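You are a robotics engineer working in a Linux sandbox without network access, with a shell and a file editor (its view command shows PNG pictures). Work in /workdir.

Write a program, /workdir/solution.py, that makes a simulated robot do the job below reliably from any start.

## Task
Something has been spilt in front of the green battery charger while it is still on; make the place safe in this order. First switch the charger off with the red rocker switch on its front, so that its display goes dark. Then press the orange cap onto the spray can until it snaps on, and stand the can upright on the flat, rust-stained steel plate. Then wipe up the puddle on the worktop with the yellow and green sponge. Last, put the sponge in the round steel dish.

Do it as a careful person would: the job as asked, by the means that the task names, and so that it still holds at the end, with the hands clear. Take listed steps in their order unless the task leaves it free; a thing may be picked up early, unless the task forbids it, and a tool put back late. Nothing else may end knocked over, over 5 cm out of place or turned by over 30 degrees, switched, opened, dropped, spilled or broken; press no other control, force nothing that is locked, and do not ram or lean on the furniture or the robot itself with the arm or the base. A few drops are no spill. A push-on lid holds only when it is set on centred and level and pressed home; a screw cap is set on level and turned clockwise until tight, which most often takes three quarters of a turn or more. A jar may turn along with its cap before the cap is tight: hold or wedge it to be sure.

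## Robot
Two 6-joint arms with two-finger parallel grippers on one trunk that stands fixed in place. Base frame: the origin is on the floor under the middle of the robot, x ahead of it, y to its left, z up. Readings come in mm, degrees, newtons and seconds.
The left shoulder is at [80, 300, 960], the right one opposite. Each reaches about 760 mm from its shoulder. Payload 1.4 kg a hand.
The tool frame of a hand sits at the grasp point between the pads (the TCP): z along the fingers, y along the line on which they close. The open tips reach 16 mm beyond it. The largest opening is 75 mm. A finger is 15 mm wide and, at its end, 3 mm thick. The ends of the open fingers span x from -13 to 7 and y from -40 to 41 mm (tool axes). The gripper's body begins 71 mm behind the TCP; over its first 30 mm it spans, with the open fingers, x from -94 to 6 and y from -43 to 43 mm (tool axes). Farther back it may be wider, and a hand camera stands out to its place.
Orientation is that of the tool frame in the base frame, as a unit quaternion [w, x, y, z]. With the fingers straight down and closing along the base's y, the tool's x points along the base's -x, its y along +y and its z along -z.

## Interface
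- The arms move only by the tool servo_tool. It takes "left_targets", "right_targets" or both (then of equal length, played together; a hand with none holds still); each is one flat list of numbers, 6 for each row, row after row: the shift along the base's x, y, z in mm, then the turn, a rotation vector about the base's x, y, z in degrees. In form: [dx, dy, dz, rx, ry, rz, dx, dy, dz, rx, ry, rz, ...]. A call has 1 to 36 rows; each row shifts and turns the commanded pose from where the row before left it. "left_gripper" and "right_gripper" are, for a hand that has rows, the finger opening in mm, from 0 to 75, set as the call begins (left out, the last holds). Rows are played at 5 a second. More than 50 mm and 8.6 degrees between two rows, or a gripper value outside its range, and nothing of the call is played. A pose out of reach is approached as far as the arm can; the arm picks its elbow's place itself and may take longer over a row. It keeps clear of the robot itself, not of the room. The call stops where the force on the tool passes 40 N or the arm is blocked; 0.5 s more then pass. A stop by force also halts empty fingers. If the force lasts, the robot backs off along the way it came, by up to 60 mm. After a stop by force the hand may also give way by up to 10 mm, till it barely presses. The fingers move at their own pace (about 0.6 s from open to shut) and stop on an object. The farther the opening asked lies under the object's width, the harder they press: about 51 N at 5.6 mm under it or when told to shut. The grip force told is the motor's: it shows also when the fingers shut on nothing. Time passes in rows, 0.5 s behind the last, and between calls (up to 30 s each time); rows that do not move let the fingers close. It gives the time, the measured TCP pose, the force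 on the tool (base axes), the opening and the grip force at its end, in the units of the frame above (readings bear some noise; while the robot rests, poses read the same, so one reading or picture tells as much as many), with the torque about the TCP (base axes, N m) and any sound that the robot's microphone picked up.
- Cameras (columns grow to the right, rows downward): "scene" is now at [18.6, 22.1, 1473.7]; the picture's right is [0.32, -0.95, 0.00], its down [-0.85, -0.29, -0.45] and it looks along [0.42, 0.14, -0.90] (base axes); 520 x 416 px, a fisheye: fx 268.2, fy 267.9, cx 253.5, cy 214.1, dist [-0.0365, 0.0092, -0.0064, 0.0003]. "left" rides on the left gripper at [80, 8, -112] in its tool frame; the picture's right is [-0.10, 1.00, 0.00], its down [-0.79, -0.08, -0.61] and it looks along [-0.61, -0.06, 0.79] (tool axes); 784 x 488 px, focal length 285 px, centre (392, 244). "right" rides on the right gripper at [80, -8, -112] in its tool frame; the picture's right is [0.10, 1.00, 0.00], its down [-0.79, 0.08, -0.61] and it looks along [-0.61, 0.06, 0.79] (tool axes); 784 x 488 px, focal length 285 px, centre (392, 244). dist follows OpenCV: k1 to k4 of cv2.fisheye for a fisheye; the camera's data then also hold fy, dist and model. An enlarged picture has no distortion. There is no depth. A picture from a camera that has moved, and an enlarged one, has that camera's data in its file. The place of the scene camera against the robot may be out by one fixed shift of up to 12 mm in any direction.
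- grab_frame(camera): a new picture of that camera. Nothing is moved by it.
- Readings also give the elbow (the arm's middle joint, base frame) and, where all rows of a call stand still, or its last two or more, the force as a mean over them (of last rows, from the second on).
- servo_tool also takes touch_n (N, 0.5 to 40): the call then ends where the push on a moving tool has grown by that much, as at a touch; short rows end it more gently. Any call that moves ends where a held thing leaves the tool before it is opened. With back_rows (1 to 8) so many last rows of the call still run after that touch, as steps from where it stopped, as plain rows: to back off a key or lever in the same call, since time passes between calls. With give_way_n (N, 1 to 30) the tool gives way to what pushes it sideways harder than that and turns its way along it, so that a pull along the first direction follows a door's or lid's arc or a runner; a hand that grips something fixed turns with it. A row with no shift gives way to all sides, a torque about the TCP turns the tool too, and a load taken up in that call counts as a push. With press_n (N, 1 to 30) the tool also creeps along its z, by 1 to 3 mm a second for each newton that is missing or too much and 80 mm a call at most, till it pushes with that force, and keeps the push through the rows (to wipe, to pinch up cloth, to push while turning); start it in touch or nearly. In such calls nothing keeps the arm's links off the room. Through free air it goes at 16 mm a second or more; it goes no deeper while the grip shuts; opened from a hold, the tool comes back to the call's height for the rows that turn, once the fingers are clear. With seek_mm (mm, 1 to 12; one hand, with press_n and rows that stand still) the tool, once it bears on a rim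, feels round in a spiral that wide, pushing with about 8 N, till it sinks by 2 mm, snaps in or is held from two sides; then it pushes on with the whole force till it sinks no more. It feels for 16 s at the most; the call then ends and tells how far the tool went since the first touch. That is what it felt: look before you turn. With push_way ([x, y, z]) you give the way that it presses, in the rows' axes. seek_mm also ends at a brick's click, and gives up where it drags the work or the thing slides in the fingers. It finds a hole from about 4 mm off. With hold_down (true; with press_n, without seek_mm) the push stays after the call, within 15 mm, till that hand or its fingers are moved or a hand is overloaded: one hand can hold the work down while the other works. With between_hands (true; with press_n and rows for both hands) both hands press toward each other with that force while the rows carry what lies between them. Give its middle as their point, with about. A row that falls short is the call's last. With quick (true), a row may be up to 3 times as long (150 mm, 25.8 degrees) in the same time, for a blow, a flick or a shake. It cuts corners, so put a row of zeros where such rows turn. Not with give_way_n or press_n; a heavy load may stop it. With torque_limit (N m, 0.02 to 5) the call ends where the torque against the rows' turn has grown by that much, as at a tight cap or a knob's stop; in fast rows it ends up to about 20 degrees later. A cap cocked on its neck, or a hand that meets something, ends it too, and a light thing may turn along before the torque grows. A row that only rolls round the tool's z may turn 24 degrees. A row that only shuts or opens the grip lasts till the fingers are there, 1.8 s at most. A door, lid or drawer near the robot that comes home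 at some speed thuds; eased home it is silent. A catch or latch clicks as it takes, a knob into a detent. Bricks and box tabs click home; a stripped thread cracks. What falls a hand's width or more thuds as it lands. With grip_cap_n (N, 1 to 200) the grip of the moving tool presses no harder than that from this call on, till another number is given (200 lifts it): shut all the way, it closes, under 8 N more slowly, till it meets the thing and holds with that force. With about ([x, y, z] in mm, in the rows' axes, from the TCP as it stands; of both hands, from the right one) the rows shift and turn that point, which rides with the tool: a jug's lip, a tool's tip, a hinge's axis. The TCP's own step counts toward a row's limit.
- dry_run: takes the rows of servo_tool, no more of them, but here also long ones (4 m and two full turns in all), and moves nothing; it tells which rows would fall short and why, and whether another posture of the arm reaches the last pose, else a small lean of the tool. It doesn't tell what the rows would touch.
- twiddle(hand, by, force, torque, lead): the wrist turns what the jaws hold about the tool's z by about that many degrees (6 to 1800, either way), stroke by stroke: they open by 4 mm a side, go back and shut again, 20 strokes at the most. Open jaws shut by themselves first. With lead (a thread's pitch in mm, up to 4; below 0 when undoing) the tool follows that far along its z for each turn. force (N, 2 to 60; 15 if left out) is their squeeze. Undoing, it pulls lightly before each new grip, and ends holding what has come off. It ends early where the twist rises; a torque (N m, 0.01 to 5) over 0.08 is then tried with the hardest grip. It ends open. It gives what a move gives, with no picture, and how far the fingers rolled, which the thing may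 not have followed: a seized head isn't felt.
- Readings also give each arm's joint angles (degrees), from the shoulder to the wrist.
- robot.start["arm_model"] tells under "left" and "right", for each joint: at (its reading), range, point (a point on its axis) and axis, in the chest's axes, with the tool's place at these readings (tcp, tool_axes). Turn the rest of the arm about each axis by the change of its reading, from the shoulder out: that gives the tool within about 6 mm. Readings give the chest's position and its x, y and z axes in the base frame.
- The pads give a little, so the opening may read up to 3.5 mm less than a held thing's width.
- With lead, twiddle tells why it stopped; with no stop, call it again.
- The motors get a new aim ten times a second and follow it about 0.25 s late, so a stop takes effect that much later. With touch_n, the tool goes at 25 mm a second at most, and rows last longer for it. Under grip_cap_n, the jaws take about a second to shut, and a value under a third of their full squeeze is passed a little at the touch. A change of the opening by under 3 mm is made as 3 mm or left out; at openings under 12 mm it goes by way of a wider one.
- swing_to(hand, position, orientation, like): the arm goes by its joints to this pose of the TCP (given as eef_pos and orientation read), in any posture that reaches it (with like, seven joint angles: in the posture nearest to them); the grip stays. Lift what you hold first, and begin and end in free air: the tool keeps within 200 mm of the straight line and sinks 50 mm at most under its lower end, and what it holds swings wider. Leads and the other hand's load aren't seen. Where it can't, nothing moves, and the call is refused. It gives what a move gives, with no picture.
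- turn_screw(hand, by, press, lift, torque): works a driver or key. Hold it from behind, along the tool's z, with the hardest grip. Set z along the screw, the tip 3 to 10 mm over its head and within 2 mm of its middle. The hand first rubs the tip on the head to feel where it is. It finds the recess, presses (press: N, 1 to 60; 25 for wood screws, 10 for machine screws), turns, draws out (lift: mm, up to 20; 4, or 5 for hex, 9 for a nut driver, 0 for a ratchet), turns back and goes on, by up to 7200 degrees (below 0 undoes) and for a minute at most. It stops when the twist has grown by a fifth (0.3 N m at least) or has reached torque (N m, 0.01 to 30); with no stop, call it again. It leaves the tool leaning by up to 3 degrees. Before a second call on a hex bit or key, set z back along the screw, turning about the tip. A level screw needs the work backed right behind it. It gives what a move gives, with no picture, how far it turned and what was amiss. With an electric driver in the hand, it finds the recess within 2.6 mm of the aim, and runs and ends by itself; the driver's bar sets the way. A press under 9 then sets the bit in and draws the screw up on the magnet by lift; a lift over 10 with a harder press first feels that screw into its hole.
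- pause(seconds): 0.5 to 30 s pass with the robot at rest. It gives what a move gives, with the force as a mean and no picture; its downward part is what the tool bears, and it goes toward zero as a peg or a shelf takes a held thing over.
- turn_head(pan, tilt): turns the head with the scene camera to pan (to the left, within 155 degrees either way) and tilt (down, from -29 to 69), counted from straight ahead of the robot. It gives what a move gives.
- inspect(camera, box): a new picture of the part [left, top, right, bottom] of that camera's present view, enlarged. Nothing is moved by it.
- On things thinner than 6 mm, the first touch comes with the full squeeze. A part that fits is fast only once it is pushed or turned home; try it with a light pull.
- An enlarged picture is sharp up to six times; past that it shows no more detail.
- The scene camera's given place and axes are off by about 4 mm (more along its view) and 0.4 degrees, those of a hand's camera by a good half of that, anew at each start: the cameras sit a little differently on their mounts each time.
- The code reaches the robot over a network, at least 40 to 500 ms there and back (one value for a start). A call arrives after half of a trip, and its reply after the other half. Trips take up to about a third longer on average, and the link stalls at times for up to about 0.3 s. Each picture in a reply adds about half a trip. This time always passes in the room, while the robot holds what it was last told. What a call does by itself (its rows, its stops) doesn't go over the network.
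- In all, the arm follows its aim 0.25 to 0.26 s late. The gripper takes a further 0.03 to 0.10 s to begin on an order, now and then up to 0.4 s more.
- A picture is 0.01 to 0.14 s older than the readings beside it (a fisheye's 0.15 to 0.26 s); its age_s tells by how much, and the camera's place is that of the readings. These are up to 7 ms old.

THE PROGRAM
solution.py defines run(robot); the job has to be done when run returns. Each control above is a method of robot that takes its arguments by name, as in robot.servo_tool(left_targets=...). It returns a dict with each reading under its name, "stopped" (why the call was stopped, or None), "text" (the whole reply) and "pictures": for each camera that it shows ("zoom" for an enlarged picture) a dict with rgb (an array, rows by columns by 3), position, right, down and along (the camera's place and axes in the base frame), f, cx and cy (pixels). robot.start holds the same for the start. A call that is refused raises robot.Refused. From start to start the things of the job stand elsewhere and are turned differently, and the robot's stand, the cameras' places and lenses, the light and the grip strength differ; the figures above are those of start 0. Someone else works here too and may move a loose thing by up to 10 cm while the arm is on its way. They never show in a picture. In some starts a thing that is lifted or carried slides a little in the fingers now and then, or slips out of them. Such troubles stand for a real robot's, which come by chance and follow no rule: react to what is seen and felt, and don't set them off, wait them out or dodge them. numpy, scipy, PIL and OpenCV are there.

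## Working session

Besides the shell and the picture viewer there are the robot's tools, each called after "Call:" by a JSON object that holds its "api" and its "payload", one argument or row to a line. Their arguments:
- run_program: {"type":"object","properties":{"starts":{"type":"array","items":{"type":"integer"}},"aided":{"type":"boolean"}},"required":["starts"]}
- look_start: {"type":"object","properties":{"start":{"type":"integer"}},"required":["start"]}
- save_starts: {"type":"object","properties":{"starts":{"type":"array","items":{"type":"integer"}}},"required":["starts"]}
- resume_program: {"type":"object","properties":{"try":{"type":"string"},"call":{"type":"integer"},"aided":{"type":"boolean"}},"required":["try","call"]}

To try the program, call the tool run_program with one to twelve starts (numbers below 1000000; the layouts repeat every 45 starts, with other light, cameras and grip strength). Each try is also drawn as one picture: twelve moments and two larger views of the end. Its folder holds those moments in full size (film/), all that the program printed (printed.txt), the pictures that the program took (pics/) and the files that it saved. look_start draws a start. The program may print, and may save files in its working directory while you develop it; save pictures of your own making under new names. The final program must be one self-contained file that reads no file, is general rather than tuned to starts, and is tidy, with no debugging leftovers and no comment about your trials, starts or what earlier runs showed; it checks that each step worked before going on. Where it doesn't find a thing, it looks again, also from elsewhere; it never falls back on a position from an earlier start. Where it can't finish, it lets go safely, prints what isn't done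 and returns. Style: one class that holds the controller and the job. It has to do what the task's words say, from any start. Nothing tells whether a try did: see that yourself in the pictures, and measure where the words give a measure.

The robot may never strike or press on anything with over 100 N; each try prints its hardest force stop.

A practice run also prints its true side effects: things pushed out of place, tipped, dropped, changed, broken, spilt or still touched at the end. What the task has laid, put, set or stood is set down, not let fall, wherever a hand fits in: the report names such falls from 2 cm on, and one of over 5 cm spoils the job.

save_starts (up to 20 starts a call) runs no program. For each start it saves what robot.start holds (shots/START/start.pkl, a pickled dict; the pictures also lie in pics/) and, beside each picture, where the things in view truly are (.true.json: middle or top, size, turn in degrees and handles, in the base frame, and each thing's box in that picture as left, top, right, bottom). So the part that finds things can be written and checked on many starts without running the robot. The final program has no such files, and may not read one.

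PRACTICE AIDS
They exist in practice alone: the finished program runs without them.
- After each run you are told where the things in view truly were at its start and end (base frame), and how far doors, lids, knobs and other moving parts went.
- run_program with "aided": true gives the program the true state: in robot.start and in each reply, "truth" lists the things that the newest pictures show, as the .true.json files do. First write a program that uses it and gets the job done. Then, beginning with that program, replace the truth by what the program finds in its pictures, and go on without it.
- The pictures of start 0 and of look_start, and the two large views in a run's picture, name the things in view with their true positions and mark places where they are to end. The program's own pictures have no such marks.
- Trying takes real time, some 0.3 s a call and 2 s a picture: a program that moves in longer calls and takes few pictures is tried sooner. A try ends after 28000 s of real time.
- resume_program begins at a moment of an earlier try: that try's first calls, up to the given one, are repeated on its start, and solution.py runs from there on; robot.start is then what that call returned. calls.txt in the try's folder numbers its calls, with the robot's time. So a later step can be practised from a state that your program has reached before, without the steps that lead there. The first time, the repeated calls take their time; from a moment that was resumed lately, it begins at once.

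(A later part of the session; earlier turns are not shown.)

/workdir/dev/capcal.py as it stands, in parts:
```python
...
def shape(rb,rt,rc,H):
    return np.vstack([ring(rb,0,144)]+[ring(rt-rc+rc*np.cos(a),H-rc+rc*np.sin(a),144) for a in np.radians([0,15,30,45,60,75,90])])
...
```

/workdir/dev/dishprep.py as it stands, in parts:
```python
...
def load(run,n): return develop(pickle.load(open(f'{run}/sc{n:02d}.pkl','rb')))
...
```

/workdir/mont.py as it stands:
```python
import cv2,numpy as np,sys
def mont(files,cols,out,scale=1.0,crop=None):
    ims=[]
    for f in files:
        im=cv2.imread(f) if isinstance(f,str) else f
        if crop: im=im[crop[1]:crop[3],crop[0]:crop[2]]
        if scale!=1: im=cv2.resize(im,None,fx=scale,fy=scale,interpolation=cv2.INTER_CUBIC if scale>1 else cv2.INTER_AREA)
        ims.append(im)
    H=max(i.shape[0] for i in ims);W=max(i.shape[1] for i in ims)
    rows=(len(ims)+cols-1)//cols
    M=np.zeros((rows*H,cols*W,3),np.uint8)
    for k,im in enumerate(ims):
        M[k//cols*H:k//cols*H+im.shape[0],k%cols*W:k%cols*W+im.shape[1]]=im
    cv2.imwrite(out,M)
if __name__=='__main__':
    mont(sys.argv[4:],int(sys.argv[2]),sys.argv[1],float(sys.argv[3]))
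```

Call:
{"api": "run_program", "payload": {
  "starts": [275,276,277,278,279,280,281,282,283,284]
}}

```text
start 275: the program ran to its end; ended at 259 s after 189 calls; force stops 0; side effects: none; picture: runs/070_start275/film.png
truly, at the start (base frame, mm): charger switch middle [669.0, 180.0, 979.0], turned to 12.0 degrees (shut -12.0, open 12.0); brake cleaner can middle [544.0, 231.0, 991.0], turned 176.0 degrees; steel plate middle [560.0, 356.0, 916.0], turned -11.0 degrees; sponge middle [505.0, -207.0, 926.0]; steel parts dish middle [665.0, -378.0, 931.0], turned 82.0 degrees; eighth drawer middle [660.0, -505.0, 757.0], slid to 0.0 (shut 0.0, open 420.0); lid middle [550.0, 140.0, 933.0], turned -90.0 degrees; air chuck middle [775.0, -492.0, 919.0], turned -180.0 degrees; 13 mm wrench middle [816.0, -160.0, 914.0], turned 10.0 degrees; air hose middle [841.0, -325.0, 916.0]
truly, at the end (base frame, mm): charger switch middle [669.0, 180.0, 977.0], turned to -12.0 degrees (shut -12.0, open 12.0); brake cleaner can middle [570.0, 349.0, 1003.0], turned -165.0 degrees; steel plate middle [560.0, 356.0, 916.0], turned -11.0 degrees; sponge middle [665.0, -376.0, 940.0]; steel parts dish middle [665.0, -378.0, 931.0], turned 82.0 degrees; lid middle [570.0, 349.0, 1075.0], turned -129.0 degrees
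truly, parts that move: charger switch turns from -12 (shut) to 12 (open) degrees: 12 at the start, -12 to 12 on the way, -12 at the end; eighth drawer slides from 0 (shut) to 420 (open) mm: 0 at the start, 0 to 0 on the way, 0 at the end; socket case lid turns from 180 (shut) to 0 (open) degrees: -0 at the start, -0 to -0 on the way, -0 at the end; seventh drawer slides from 0 (shut) to 420 (open) mm: 0 at the start, 0 to 0 on the way, 0 at the end; nail slides from 0 (shut) to 32 (open) mm: 0 at the start, 0 to 0 on the way, 0 at the end; sixth drawer slides from 0 (shut) to 420 (open) mm: 0 at the start, 0 to 0 on the way, 0 at the end; boost switch turns from -12 (shut) to 12 (open) degrees: -12 at the start, -12 to -12 on the way, -12 at the end; air switch turns from -12 (shut) to 12 (open) degrees: -12 at the start, -12 to -12 on the way, -12 at the end
The job is done.

start 276: the program ran to its end; ended at 310 s after 221 calls; force stops 0; side effects: none; picture: runs/070_start276/film.png
truly, at the start (base frame, mm): charger switch middle [669.0, 130.0, 979.0], turned to 12.0 degrees (shut -12.0, open 12.0); brake cleaner can middle [501.0, 175.0, 991.0], turned 179.0 degrees; steel plate middle [570.0, 315.0, 916.0], turned 0.0 degrees; sponge middle [574.0, -253.0, 926.0]; steel parts dish middle [576.0, -410.0, 931.0], turned 171.0 degrees; lid middle [550.0, 90.0, 933.0], turned -90.0 degrees; socket case lid middle [621.0, 584.0, 920.0], turned to -0.0 degrees (shut 180.0, open 0.0); sixth drawer middle [660.0, 530.0, 757.0], slid to 0.0 (shut 0.0, open 420.0); battery charger middle [750.0, 190.0, 997.0], turned -90.0 degrees; eighth drawer middle [660.0, -555.0, 757.0], slid to 0.0 (shut 0.0, open 420.0); black charger lead middle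 [780.0, 186.0, 915.0]; red charger lead middle [767.0, 137.0, 921.0]; seventh drawer middle [660.0, -1.0, 757.0], slid to 0.0 (shut 0.0, open 420.0); 13 mm wrench middle [816.0, -210.0, 914.0], turned 10.0 degrees; air chuck middle [775.0, -542.0, 919.0], turned -180.0 degrees
truly, at the end (base frame, mm): charger switch middle [669.0, 130.0, 977.0], turned to -12.0 degrees (shut -12.0, open 12.0); brake cleaner can middle [569.0, 308.0, 1003.0], turned -165.0 degrees; steel plate middle [570.0, 315.0, 916.0], turned 0.0 degrees; sponge middle [576.0, -402.0, 940.0]; steel parts dish middle [576.0, -410.0, 931.0], turned 171.0 degrees; lid middle [569.0, 308.0, 1075.0], turned -125.0 degrees; socket case lid middle [621.0, 584.0, 920.0], turned to -0.0 degrees (shut 180.0, open 0.0)
truly, parts that move: charger switch turns from -12 (shut) to 12 (open) degrees: 12 at the start, -12 to 12 on the way, -12 at the end; socket case lid turns from 180 (shut) to 0 (open) degrees: -0 at the start, -0 to -0 on the way, -0 at the end; sixth drawer slides from 0 (shut) to 420 (open) mm: 0 at the start, 0 to 0 on the way, 0 at the end; eighth drawer slides from 0 (shut) to 420 (open) mm: 0 at the start, 0 to 0 on the way, 0 at the end; seventh drawer slides from 0 (shut) to 420 (open) mm: 0 at the start, 0 to 0 on the way, 0 at the end; nail slides from 0 (shut) to 32 (open) mm: 0 at the start, 0 to 0 on the way, 0 at the end; test button slides from 0 (shut) to 2 (open) mm: -0 at the start, -0 to -0 on the way, -0 at the end; light button slides from 0 (shut) to 2 (open) mm: -0 at the start, -0 to -0 on the way, -0 at the end
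The job is done.

start 277: the program ran to its end; ended at 321 s after 214 calls; force stops 0; side effects: none; picture: runs/070_start277/film.png
truly, at the start (base frame, mm): charger switch middle [619.0, 130.0, 979.0], turned to 12.0 degrees (shut -12.0, open 12.0); brake cleaner can middle [524.0, 200.0, 991.0], turned 101.0 degrees; steel plate middle [528.0, 327.0, 916.0], turned 179.0 degrees; sponge middle [458.0, -275.0, 926.0]; steel parts dish middle [525.0, -417.0, 931.0], turned -176.0 degrees; lid middle [500.0, 90.0, 933.0], turned -90.0 degrees; socket case lid middle [571.0, 584.0, 920.0], turned to -0.0 degrees (shut 180.0, open 0.0); sixth drawer middle [610.0, 530.0, 757.0], slid to 0.0 (shut 0.0, open 420.0); eighth drawer middle [610.0, -555.0, 757.0], slid to 0.0 (shut 0.0, open 420.0); battery charger middle [700.0, 190.0, 997.0], turned -90.0 degrees; black charger lead middle [730.0, 186.0, 915.0]; red charger lead middle [717.0, 137.0, 921.0]; seventh drawer middle [610.0, -1.0, 757.0], slid to 0.0 (shut 0.0, open 420.0)
truly, at the end (base frame, mm): charger switch middle [619.0, 130.0, 977.0], turned to -12.0 degrees (shut -12.0, open 12.0); brake cleaner can middle [537.0, 327.0, 1003.0], turned 120.0 degrees; steel plate middle [528.0, 327.0, 916.0], turned 179.0 degrees; sponge middle [532.0, -412.0, 940.0]; steel parts dish middle [525.0, -417.0, 931.0], turned -176.0 degrees; lid middle [537.0, 327.0, 1075.0], turned -73.0 degrees; socket case lid middle [571.0, 584.0, 920.0], turned to -0.0 degrees (shut 180.0, open 0.0)
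truly, parts that move: charger switch turns from -12 (shut) to 12 (open) degrees: 12 at the start, -12 to 12 on the way, -12 at the end; socket case lid turns from 180 (shut) to 0 (open) degrees: -0 at the start, -0 to -0 on the way, -0 at the end; sixth drawer slides from 0 (shut) to 420 (open) mm: 0 at the start, 0 to 0 on the way, 0 at the end; eighth drawer slides from 0 (shut) to 420 (open) mm: 0 at the start, 0 to 0 on the way, 0 at the end; seventh drawer slides from 0 (shut) to 420 (open) mm: 0 at the start, 0 to 0 on the way, 0 at the end; nail slides from 0 (shut) to 32 (open) mm: 0 at the start, 0 to 0 on the way, 0 at the end; air switch turns from -12 (shut) to 12 (open) degrees: -12 at the start, -12 to -12 on the way, -12 at the end; light button slides from 0 (shut) to 2 (open) mm: -0 at the start, -0 to -0 on the way, -0 at the end
The job is done.

start 278: the program ran to its end; ended at 271 s after 192 calls; force stops 0; side effects: none; picture: runs/070_start278/film.png
truly, at the start (base frame, mm): charger switch middle [669.0, 180.0, 979.0], turned to 12.0 degrees (shut -12.0, open 12.0); brake cleaner can middle [598.0, 240.0, 991.0], turned -32.0 degrees; steel plate middle [570.0, 365.0, 916.0], turned 0.0 degrees; sponge middle [505.0, -228.0, 926.0]; steel parts dish middle [594.0, -357.0, 931.0], turned -5.0 degrees; lid middle [550.0, 140.0, 933.0], turned -90.0 degrees; battery charger middle [750.0, 240.0, 997.0], turned -90.0 degrees; seventh drawer middle [660.0, 49.0, 757.0], slid to 0.0 (shut 0.0, open 420.0); red charger lead middle [767.0, 187.0, 921.0]; socket case lid middle [621.0, 634.0, 920.0], turned to -0.0 degrees (shut 180.0, open 0.0); sixth drawer middle [660.0, 580.0, 757.0], slid to 0.0 (shut 0.0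, open 420.0); eighth drawer middle [660.0, -505.0, 757.0], slid to 0.0 (shut 0.0, open 420.0); black charger clamp middle [755.0, 33.0, 919.0], turned 180.0 degrees
truly, at the end (base frame, mm): charger switch middle [669.0, 180.0, 977.0], turned to -12.0 degrees (shut -12.0, open 12.0); brake cleaner can middle [572.0, 364.0, 1003.0], turned -20.0 degrees; steel plate middle [570.0, 365.0, 916.0], turned 0.0 degrees; sponge middle [596.0, -355.0, 940.0]; steel parts dish middle [594.0, -357.0, 931.0], turned -5.0 degrees; lid middle [572.0, 364.0, 1075.0], turned -64.0 degrees; socket case lid middle [621.0, 634.0, 920.0], turned to -0.0 degrees (shut 180.0, open 0.0)
truly, parts that move: charger switch turns from -12 (shut) to 12 (open) degrees: 12 at the start, -12 to 12 on the way, -12 at the end; seventh drawer slides from 0 (shut) to 420 (open) mm: 0 at the start, 0 to 0 on the way, 0 at the end; socket case lid turns from 180 (shut) to 0 (open) degrees: -0 at the start, -0 to -0 on the way, -0 at the end; sixth drawer slides from 0 (shut) to 420 (open) mm: 0 at the start, 0 to 0 on the way, 0 at the end; eighth drawer slides from 0 (shut) to 420 (open) mm: 0 at the start, 0 to 0 on the way, 0 at the end; nail slides from 0 (shut) to 32 (open) mm: 0 at the start, 0 to 0 on the way, 0 at the end; air switch turns from -12 (shut) to 12 (open) degrees: -12 at the start, -12 to -12 on the way, -12 at the end; light button slides from 0 (shut) to 2 (open) mm: -0 at the start, -0 to -0 on the way, -0 at the end
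The job is done.

start 279: the program ran to its end; ended at 348 s after 216 calls; force stops 0; side effects: none; picture: runs/070_start279/film.png
truly, at the start (base frame, mm): charger switch middle [669.0, 130.0, 979.0], turned to 12.0 degrees (shut -12.0, open 12.0); brake cleaner can middle [587.0, 190.0, 991.0], turned -106.0 degrees; steel plate middle [547.0, 318.0, 916.0], turned -173.0 degrees; sponge middle [566.0, -275.0, 926.0]; steel parts dish middle [634.0, -440.0, 931.0], turned -7.0 degrees; lid middle [550.0, 90.0, 933.0], turned -90.0 degrees; socket case lid middle [621.0, 584.0, 920.0], turned to -0.0 degrees (shut 180.0, open 0.0); sixth drawer middle [660.0, 530.0, 757.0], slid to 0.0 (shut 0.0, open 420.0); battery charger middle [750.0, 190.0, 997.0], turned -90.0 degrees; eighth drawer middle [660.0, -555.0, 757.0], slid to 0.0 (shut 0.0, open 420.0); black charger lead middle [780.0, 186.0, 915.0]; red charger lead middle [767.0, 137.0, 921.0]; seventh drawer middle [660.0, -1.0, 757.0], slid to 0.0 (shut 0.0, open 420.0); 13 mm wrench middle [816.0, -210.0, 914.0], turned 10.0 degrees; air chuck middle [775.0, -542.0, 919.0], turned -180.0 degrees
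truly, at the end (base frame, mm): charger switch middle [669.0, 130.0, 977.0], turned to -12.0 degrees (shut -12.0, open 12.0); brake cleaner can middle [548.0, 318.0, 1003.0], turned -94.0 degrees; steel plate middle [547.0, 318.0, 916.0], turned -173.0 degrees; sponge middle [640.0, -442.0, 940.0]; steel parts dish middle [634.0, -440.0, 931.0], turned -7.0 degrees; lid middle [548.0, 318.0, 1075.0], turned -80.0 degrees; socket case lid middle [621.0, 584.0, 920.0], turned to -0.0 degrees (shut 180.0, open 0.0)
truly, parts that move: charger switch turns from -12 (shut) to 12 (open) degrees: 12 at the start, -12 to 12 on the way, -12 at the end; socket case lid turns from 180 (shut) to 0 (open) degrees: -0 at the start, -0 to -0 on the way, -0 at the end; sixth drawer slides from 0 (shut) to 420 (open) mm: 0 at the start, 0 to 0 on the way, 0 at the end; eighth drawer slides from 0 (shut) to 420 (open) mm: 0 at the start, 0 to 0 on the way, 0 at the end; seventh drawer slides from 0 (shut) to 420 (open) mm: 0 at the start, 0 to 0 on the way, 0 at the end; nail slides from 0 (shut) to 32 (open) mm: 0 at the start, 0 to 0 on the way, 0 at the end; boost switch turns from -12 (shut) to 12 (open) degrees: -12 at the start, -12 to -12 on the way, -12 at the end; air switch turns from -12 (shut) to 12 (open) degrees: -12 at the start, -12 to -12 on the way, -12 at the end
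Trouble: the can has slid down in the fingers.
The job is done.

start 280: the program ran to its end; ended at 264 s after 195 calls; force stops 0; side effects: none; picture: runs/070_start280/film.png
truly, at the start (base frame, mm): charger switch middle [619.0, 180.0, 979.0], turned to 12.0 degrees (shut -12.0, open 12.0); brake cleaner can middle [457.0, 236.0, 991.0], turned 26.0 degrees; steel plate middle [520.0, 365.0, 916.0], turned 0.0 degrees; sponge middle [540.0, -207.0, 926.0]; steel parts dish middle [547.0, -361.0, 931.0], turned 8.0 degrees; lid middle [500.0, 140.0, 933.0], turned -90.0 degrees; eighth drawer middle [610.0, -505.0, 757.0], slid to 0.0 (shut 0.0, open 420.0); battery charger middle [700.0, 240.0, 997.0], turned -90.0 degrees; seventh drawer middle [610.0, 49.0, 757.0], slid to 0.0 (shut 0.0, open 420.0); socket case lid middle [571.0, 634.0, 920.0], turned to -0.0 degrees (shut 180.0, open 0.0); red charger lead middle [717.0, 187.0, 921.0]; black charger lead middle [730.0, 236.0, 915.0]; sixth drawer middle [610.0, 580.0, 757.0], slid to 0.0 (shut 0.0, open 420.0)
truly, at the end (base frame, mm): charger switch middle [619.0, 180.0, 977.0], turned to -12.0 degrees (shut -12.0, open 12.0); brake cleaner can middle [525.0, 364.0, 1003.0], turned 43.0 degrees; steel plate middle [520.0, 365.0, 916.0], turned 0.0 degrees; sponge middle [555.0, -362.0, 940.0]; steel parts dish middle [547.0, -361.0, 931.0], turned 8.0 degrees; lid middle [525.0, 364.0, 1075.0], turned -116.0 degrees; socket case lid middle [571.0, 634.0, 920.0], turned to -0.0 degrees (shut 180.0, open 0.0)
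truly, parts that move: charger switch turns from -12 (shut) to 12 (open) degrees: 12 at the start, -12 to 12 on the way, -12 at the end; eighth drawer slides from 0 (shut) to 420 (open) mm: 0 at the start, 0 to 0 on the way, 0 at the end; seventh drawer slides from 0 (shut) to 420 (open) mm: 0 at the start, 0 to 0 on the way, 0 at the end; socket case lid turns from 180 (shut) to 0 (open) degrees: -0 at the start, -0 to -0 on the way, -0 at the end; sixth drawer slides from 0 (shut) to 420 (open) mm: 0 at the start, 0 to 0 on the way, 0 at the end; nail slides from 0 (shut) to 32 (open) mm: 0 at the start, 0 to 0 on the way, 0 at the end; test button slides from 0 (shut) to 2 (open) mm: -0 at the start, -0 to -0 on the way, -0 at the end; air switch turns from -12 (shut) to 12 (open) degrees: -12 at the start, -12 to -12 on the way, -12 at the end
The job is done.

start 281: the program ran to its end; ended at 328 s after 223 calls; force stops 0; side effects: none; picture: runs/070_start281/film.png
truly, at the start (base frame, mm): charger switch middle [669.0, 130.0, 979.0], turned to 12.0 degrees (shut -12.0, open 12.0); brake cleaner can middle [502.0, 204.0, 991.0], turned -92.0 degrees; steel plate middle [570.0, 315.0, 916.0], turned 0.0 degrees; sponge middle [606.0, -261.0, 926.0]; steel parts dish middle [612.0, -424.0, 931.0], turned 7.0 degrees; lid middle [550.0, 90.0, 933.0], turned -90.0 degrees; socket case lid middle [621.0, 584.0, 920.0], turned to -0.0 degrees (shut 180.0, open 0.0); sixth drawer middle [660.0, 530.0, 757.0], slid to 0.0 (shut 0.0, open 420.0); battery charger middle [750.0, 190.0, 997.0], turned -90.0 degrees; eighth drawer middle [660.0, -555.0, 757.0], slid to 0.0 (shut 0.0, open 420.0); black charger lead middle [780.0, 186.0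, 915.0]; red charger lead middle [767.0, 137.0, 921.0]; seventh drawer middle [660.0, -1.0, 757.0], slid to 0.0 (shut 0.0, open 420.0); 13 mm wrench middle [816.0, -210.0, 914.0], turned 10.0 degrees; air chuck middle [775.0, -542.0, 919.0], turned -180.0 degrees; air hose middle [841.0, -375.0, 916.0]
truly, at the end (base frame, mm): charger switch middle [669.0, 130.0, 977.0], turned to -12.0 degrees (shut -12.0, open 12.0); brake cleaner can middle [568.0, 309.0, 1003.0], turned -84.0 degrees; steel plate middle [570.0, 315.0, 916.0], turned 0.0 degrees; sponge middle [616.0, -424.0, 940.0]; steel parts dish middle [612.0, -424.0, 931.0], turned 7.0 degrees; lid middle [568.0, 309.0, 1075.0], turned -99.0 degrees; socket case lid middle [621.0, 584.0, 920.0], turned to -0.0 degrees (shut 180.0, open 0.0)
truly, parts that move: charger switch turns from -12 (shut) to 12 (open) degrees: 12 at the start, -12 to 12 on the way, -12 at the end; socket case lid turns from 180 (shut) to 0 (open) degrees: -0 at the start, -0 to -0 on the way, -0 at the end; sixth drawer slides from 0 (shut) to 420 (open) mm: 0 at the start, 0 to 0 on the way, 0 at the end; eighth drawer slides from 0 (shut) to 420 (open) mm: 0 at the start, 0 to 0 on the way, 0 at the end; seventh drawer slides from 0 (shut) to 420 (open) mm: 0 at the start, 0 to 0 on the way, 0 at the end; nail slides from 0 (shut) to 32 (open) mm: 0 at the start, 0 to 0 on the way, 0 at the end; test button slides from 0 (shut) to 2 (open) mm: -0 at the start, -0 to -0 on the way, -0 at the end; light button slides from 0 (shut) to 2 (open) mm: -0 at the start, -0 to -0 on the way, -0 at the end
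The job is done.

start 282: the program ran to its end; ended at 293 s after 203 calls; force stops 0; side effects: none; picture: runs/070_start282/film.png
truly, at the start (base frame, mm): charger switch middle [669.0, 230.0, 979.0], turned to 12.0 degrees (shut -12.0, open 12.0); brake cleaner can middle [511.0, 286.0, 991.0], turned -48.0 degrees; steel plate middle [570.0, 415.0, 916.0], turned 0.0 degrees; sponge middle [506.0, -172.0, 926.0]; steel parts dish middle [665.0, -269.0, 931.0], turned -77.0 degrees; lid middle [550.0, 190.0, 933.0], turned -90.0 degrees; eighth drawer middle [660.0, -455.0, 757.0], slid to 0.0 (shut 0.0, open 420.0); air chuck middle [775.0, -442.0, 919.0], turned -180.0 degrees; seventh drawer middle [660.0, 99.0, 757.0], slid to 0.0 (shut 0.0, open 420.0); air hose middle [841.0, -275.0, 916.0]
truly, at the end (base frame, mm): charger switch middle [669.0, 230.0, 977.0], turned to -12.0 degrees (shut -12.0, open 12.0); brake cleaner can middle [572.0, 421.0, 1003.0], turned -34.0 degrees; steel plate middle [570.0, 415.0, 916.0], turned 0.0 degrees; sponge middle [664.0, -280.0, 940.0]; steel parts dish middle [665.0, -269.0, 931.0], turned -77.0 degrees; lid middle [572.0, 421.0, 1075.0], turned -109.0 degrees
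truly, parts that move: charger switch turns from -12 (shut) to 12 (open) degrees: 12 at the start, -12 to 12 on the way, -12 at the end; eighth drawer slides from 0 (shut) to 420 (open) mm: 0 at the start, 0 to 0 on the way, 0 at the end; seventh drawer slides from 0 (shut) to 420 (open) mm: 0 at the start, 0 to 0 on the way, 0 at the end; socket case lid turns from 180 (shut) to 0 (open) degrees: -0 at the start, -0 to -0 on the way, -0 at the end; nail slides from 0 (shut) to 32 (open) mm: 0 at the start, 0 to 0 on the way, 0 at the end; sixth drawer slides from 0 (shut) to 420 (open) mm: 0 at the start, 0 to 0 on the way, 0 at the end; light button slides from 0 (shut) to 2 (open) mm: -0 at the start, -0 to -0 on the way, -0 at the end; test button slides from 0 (shut) to 2 (open) mm: -0 at the start, -0 to -0 on the way, -0 at the end
Trouble: the dish seems to have been moved.
The job is done.

start 283: the program ran to its end; ended at 325 s after 188 calls; force stops 0; side effects: none; picture: runs/070_start283/film.png
truly, at the start (base frame, mm): charger switch middle [669.0, 180.0, 979.0], turned to 12.0 degrees (shut -12.0, open 12.0); brake cleaner can middle [559.0, 248.0, 991.0], turned -25.0 degrees; steel plate middle [570.0, 365.0, 916.0], turned 0.0 degrees; sponge middle [493.0, -257.0, 926.0]; steel parts dish middle [655.0, -326.0, 931.0], turned 113.0 degrees; lid middle [550.0, 140.0, 933.0], turned -90.0 degrees; eighth drawer middle [660.0, -505.0, 757.0], slid to 0.0 (shut 0.0, open 420.0)
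truly, at the end (base frame, mm): charger switch middle [669.0, 180.0, 977.0], turned to -11.8 degrees (shut -12.0, open 12.0); brake cleaner can middle [567.0, 365.0, 1003.0], turned -13.0 degrees; steel plate middle [570.0, 365.0, 916.0], turned 0.0 degrees; sponge middle [661.0, -328.0, 940.0]; steel parts dish middle [655.0, -326.0, 931.0], turned 113.0 degrees; lid middle [567.0, 365.0, 1075.0], turned -84.0 degrees; socket case lid middle [621.0, 634.0, 920.0], turned to -0.0 degrees (shut 180.0, open 0.0)
truly, parts that move: charger switch turns from -12 (shut) to 12 (open) degrees: 12 at the start, -12 to 12 on the way, -11.8 at the end; eighth drawer slides from 0 (shut) to 420 (open) mm: 0 at the start, 0 to 0 on the way, 0 at the end; socket case lid turns from 180 (shut) to 0 (open) degrees: -0 at the start, -0 to -0 on the way, -0 at the end; seventh drawer slides from 0 (shut) to 420 (open) mm: 0 at the start, 0 to 0 on the way, 0 at the end; nail slides from 0 (shut) to 32 (open) mm: 0 at the start, 0 to 0 on the way, 0 at the end; sixth drawer slides from 0 (shut) to 420 (open) mm: 0 at the start, 0 to 0 on the way, 0 at the end; boost switch turns from -12 (shut) to 12 (open) degrees: -12 at the start, -12 to -12 on the way, -12 at the end; air switch turns from -12 (shut) to 12 (open) degrees: -12 at the start, -12 to -12 on the way, -12 at the end
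The job is done.

start 284: the program ran to its end; ended at 295 s after 192 calls; force stops 0; side effects: none; picture: runs/070_start284/film.png
truly, at the start (base frame, mm): charger switch middle [669.0, 130.0, 979.0], turned to 12.0 degrees (shut -12.0, open 12.0); brake cleaner can middle [553.0, 181.0, 991.0], turned -4.0 degrees; steel plate middle [570.0, 315.0, 916.0], turned 0.0 degrees; sponge middle [528.0, -247.0, 926.0]; steel parts dish middle [634.0, -416.0, 931.0], turned -26.0 degrees; lid middle [550.0, 90.0, 933.0], turned -90.0 degrees; socket case lid middle [621.0, 584.0, 920.0], turned to -0.0 degrees (shut 180.0, open 0.0); sixth drawer middle [660.0, 530.0, 757.0], slid to 0.0 (shut 0.0, open 420.0); battery charger middle [750.0, 190.0, 997.0], turned -90.0 degrees; black charger lead middle [780.0, 186.0, 915.0]; red charger lead middle [767.0, 137.0, 921.0]; seventh drawer middle [660.0, -1.0, 757.0], slid to 0.0 (shut 0.0, open 420.0)
truly, at the end (base frame, mm): charger switch middle [669.0, 130.0, 977.0], turned to -12.0 degrees (shut -12.0, open 12.0); brake cleaner can middle [578.0, 318.0, 1003.0], turned 12.0 degrees; steel plate middle [570.0, 315.0, 916.0], turned 0.0 degrees; sponge middle [639.0, -414.0, 940.0]; steel parts dish middle [634.0, -416.0, 931.0], turned -26.0 degrees; lid middle [578.0, 318.0, 1075.0], turned -128.0 degrees; socket case lid middle [621.0, 584.0, 920.0], turned to -0.0 degrees (shut 180.0, open 0.0)
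truly, parts that move: charger switch turns from -12 (shut) to 12 (open) degrees: 12 at the start, -12 to 12 on the way, -12 at the end; socket case lid turns from 180 (shut) to 0 (open) degrees: -0 at the start, -0 to -0 on the way, -0 at the end; sixth drawer slides from 0 (shut) to 420 (open) mm: 0 at the start, 0 to 0 on the way, 0 at the end; seventh drawer slides from 0 (shut) to 420 (open) mm: 0 at the start, 0 to 0 on the way, 0 at the end; nail slides from 0 (shut) to 32 (open) mm: 0 at the start, 0 to 0 on the way, 0 at the end; eighth drawer slides from 0 (shut) to 420 (open) mm: 0 at the start, 0 to 0 on the way, 0 at the end; boost switch turns from -12 (shut) to 12 (open) degrees: -12 at the start, -12 to -12 on the way, -12 at the end; air switch turns from -12 (shut) to 12 (open) degrees: -12 at the start, -12 to -12 on the way, -12 at the end
The job is done.
```

```bash
cd /workdir && python3 - <<'E'
import glob,cv2,sys
sys.path.insert(0,'.')
from mont import mont
ims=[]
for d in sorted(glob.glob('runs/069_start*')+glob.glob('runs/070_start*')):
    z=sorted(glob.glob(d+'/pics/*_zoom.png'))[-3]
    im=cv2.imread(z); im=cv2.resize(im,(330,330),interpolation=cv2.INTER_AREA)[50:300]
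    cv2.putText(im,d[-3:],(5,22),0,0.7,(0,0,255),2); ims.append(im)
mont(ims,5,'ends_069_070.png')
E
sed -n '84,165p' runs/069_start267/calls.txt | awk '{printf "%s:%s:%s ", $1,$2,substr($4,1,4)}'; echo; python3 - <<'E'
import json,glob
for f in sorted(glob.glob('/workdir/runs/069_start267/pics/*_zoom.json')):
    n=int(f[-13:-10])
    j=json.load(open(f))
    if 85<n<200: print(n, [round(v) for v in j['position']], end='; ')
E
```

```text
84:122.0:insp 85:124.2:serv 86:124.4:insp 87:124.7:insp 88:127.2:serv 89:129.1:serv 90:130.2:serv 91:132.1:serv 92:133.3:serv 93:133.6:insp 94:134.0:insp 95:135.7:serv 96:135.9:insp 97:137.6:serv 98:137.8:insp 99:139.5:serv 100:139.7:insp 101:142.0:serv 102:143.3:serv 103:144.6:serv 104:145.9:serv 105:147.6:serv 106:147.8:insp 107:148.3:insp 108:150.0:serv 109:150.2:insp 110:151.7:serv 111:151.9:insp 112:152.2:insp 113:152.7:insp 114:154.4:serv 115:160.3:serv 116:162.7:serv 117:165.1:serv 118:168.9:serv 119:170.0:turn 120:170.2:grab 121:170.4:insp 122:171.2:insp 123:172.1:insp 124:174.3:serv 125:176.0:serv 126:177.1:turn 127:177.3:grab 128:177.6:insp 129:178.3:insp 130:179.1:insp 131:181.3:serv 132:184.8:serv 133:185.0:insp 134:185.4:insp 135:187.6:serv 136:189.2:serv 137:189.4:insp 138:189.7:insp 139:192.0:serv 140:193.7:serv 141:195.6:serv 142:196.7:serv 143:198.5:serv 144:199.8:serv 145:201.1:serv 146:201.3:insp 147:201.7:insp 148:203.2:serv 149:204.3:serv 150:204.5:insp 151:204.9:insp 152:205.3:insp 153:207.0:serv 154:213.0:serv 155:214.7:serv 156:217.0:serv 157:220.7:serv 158:221.8:serv 159:223.0:turn 160:223.2:grab 161:223.4:insp 162:224.1:insp 163:224.9:insp 164:226.6:turn 165:226.8:grab 
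88 [45, 0, 1500]; 89 [45, 0, 1500]; 90 [45, 0, 1500]; 93 [45, 0, 1500]; 94 [45, 0, 1500]; 95 [45, 0, 1500]; 99 [45, 0, 1500]; 100 [352, 280, 1018]; 102 [45, 0, 1500]; 103 [399, 273, 1015]; 110 [45, 0, 1500]; 111 [455, 269, 1045]; 113 [459, 291, 1045]; 116 [466, 312, 1045]; 118 [475, 333, 1045]; 125 [45, 0, 1500]; 126 [490, 352, 1054]; 128 [498, 351, 1073]; 131 [499, 358, 1072]; 132 [45, 0, 1500]; 133 [499, 358, 1072]; 143 [45, 0, 1500]; 144 [45, 0, 1500]; 145 [45, 0, 1500]; 150 [45, 0, 1500]; 151 [45, 0, 1500]; 152 [45, 0, 1500]; 155 [45, 0, 1500]; 156 [372, 349, 1025]; 160 [45, 0, 1500]; 161 [418, 347, 1028]; 170 [45, 0, 1500]; 171 [471, 352, 1055]; 174 [484, 356, 1057]; 175 [45, 0, 1500]; 176 [484, 356, 1057]; 186 [45, 0, 1500]; 187 [45, 0, 1500]; 188 [45, 0, 1500]; 191 [45, 0, 1500]; 192 [45, 0, 1500]; 193 [45, 0, 1500]; 196 [45, 0, 1500]; 199 [45, 0, 1500]; 
```

View /workdir/ends_069_070.png

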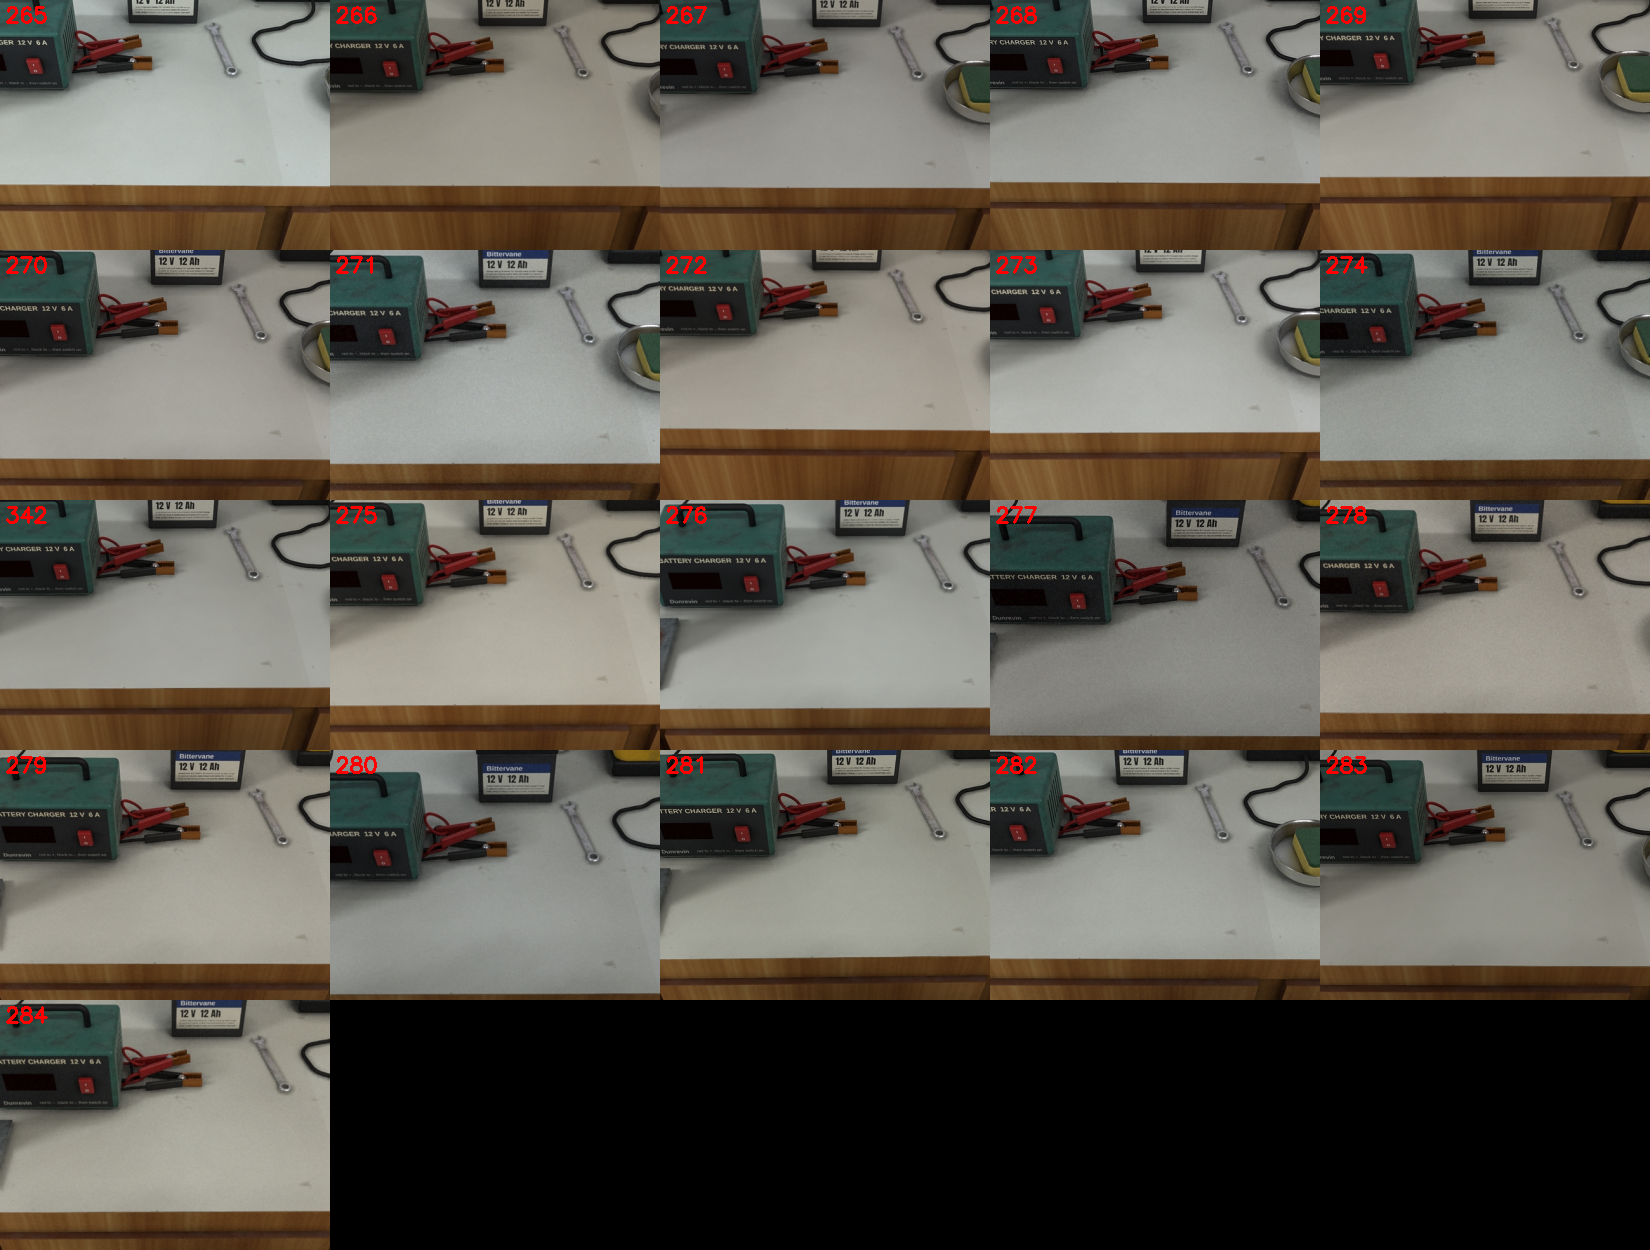

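```bash
cd /workdir && P=runs/069_start267/pics && python3 - <<'E'
import cv2,sys
sys.path.insert(0,'.')
from mont import mont
P='runs/069_start267/pics/'
ims=[]
for n in (111,116,118,126,128,133,144,151,187):
    im=cv2.imread(f'{P}{n:03d}_zoom.png'); s=330/max(im.shape[:2]); im=cv2.resize(im,None,fx=s,fy=s,interpolation=cv2.INTER_AREA)
    cv2.putText(im,str(n),(5,22),0,0.7,(0,0,255),2); ims.append(im)
mont(ims,3,'m267.png')
E
```

```text
(no output)
```

View /workdir/m267.png

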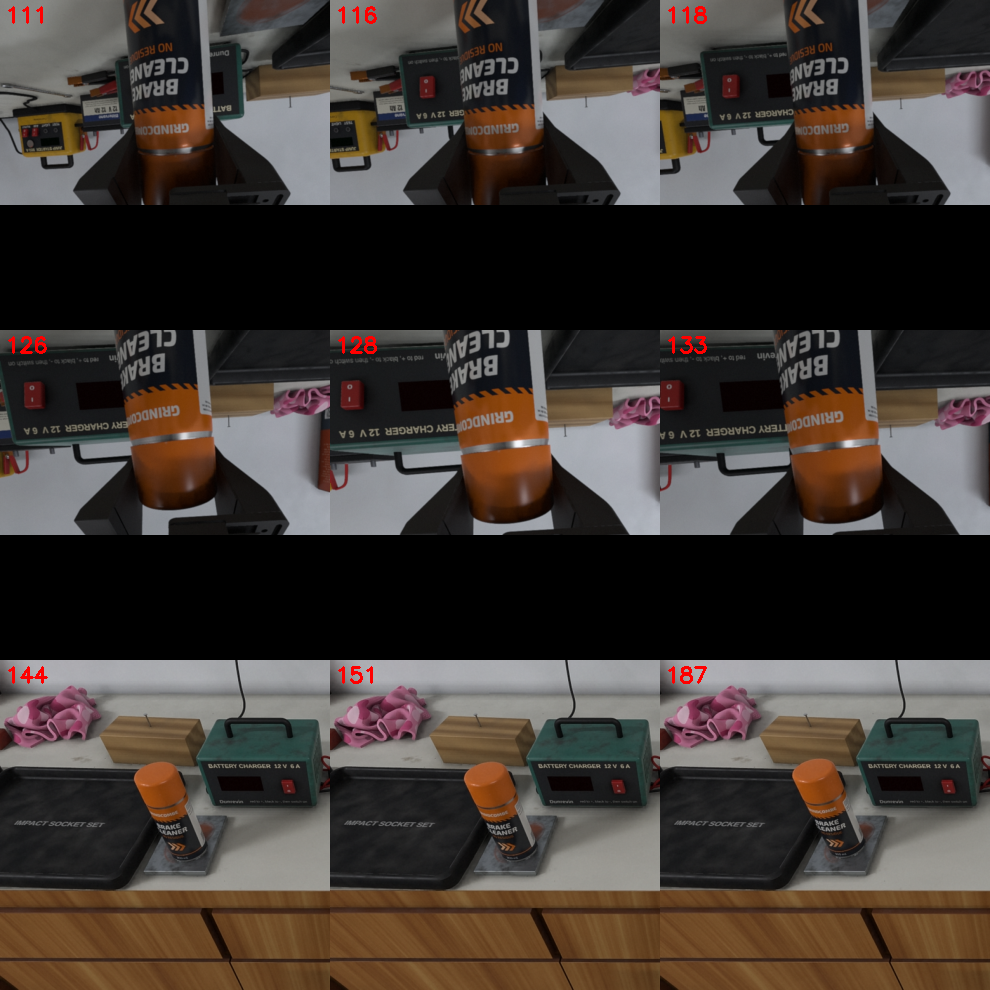

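```bash
cd /workdir && md5sum solution.py final_067.py runs/067_start240/solution.py runs/070_start284/solution.py && python3 -m py_compile solution.py && grep -H Trouble runs/06[789]_*/printed.txt runs/070_*/printed.txt; cat runs/06[789]_*/printed.txt runs/070_*/printed.txt | grep -c "The job is done"
```

```text
6d039ae5d1d85a7a3104df0ba05282a7  solution.py
6d039ae5d1d85a7a3104df0ba05282a7  final_067.py
6d039ae5d1d85a7a3104df0ba05282a7  runs/067_start240/solution.py
6d039ae5d1d85a7a3104df0ba05282a7  runs/070_start284/solution.py
runs/068_start262/printed.txt:Trouble: the can has slid down in the fingers.
runs/069_start267/printed.txt:Trouble: the left hand does not get to its place.
runs/069_start267/printed.txt:Trouble: the can is not on the plate.
runs/069_start271/printed.txt:Trouble: the cap has slipped out of the fingers.
runs/070_start279/printed.txt:Trouble: the can has slid down in the fingers.
runs/070_start282/printed.txt:Trouble: the dish seems to have been moved.
45
```

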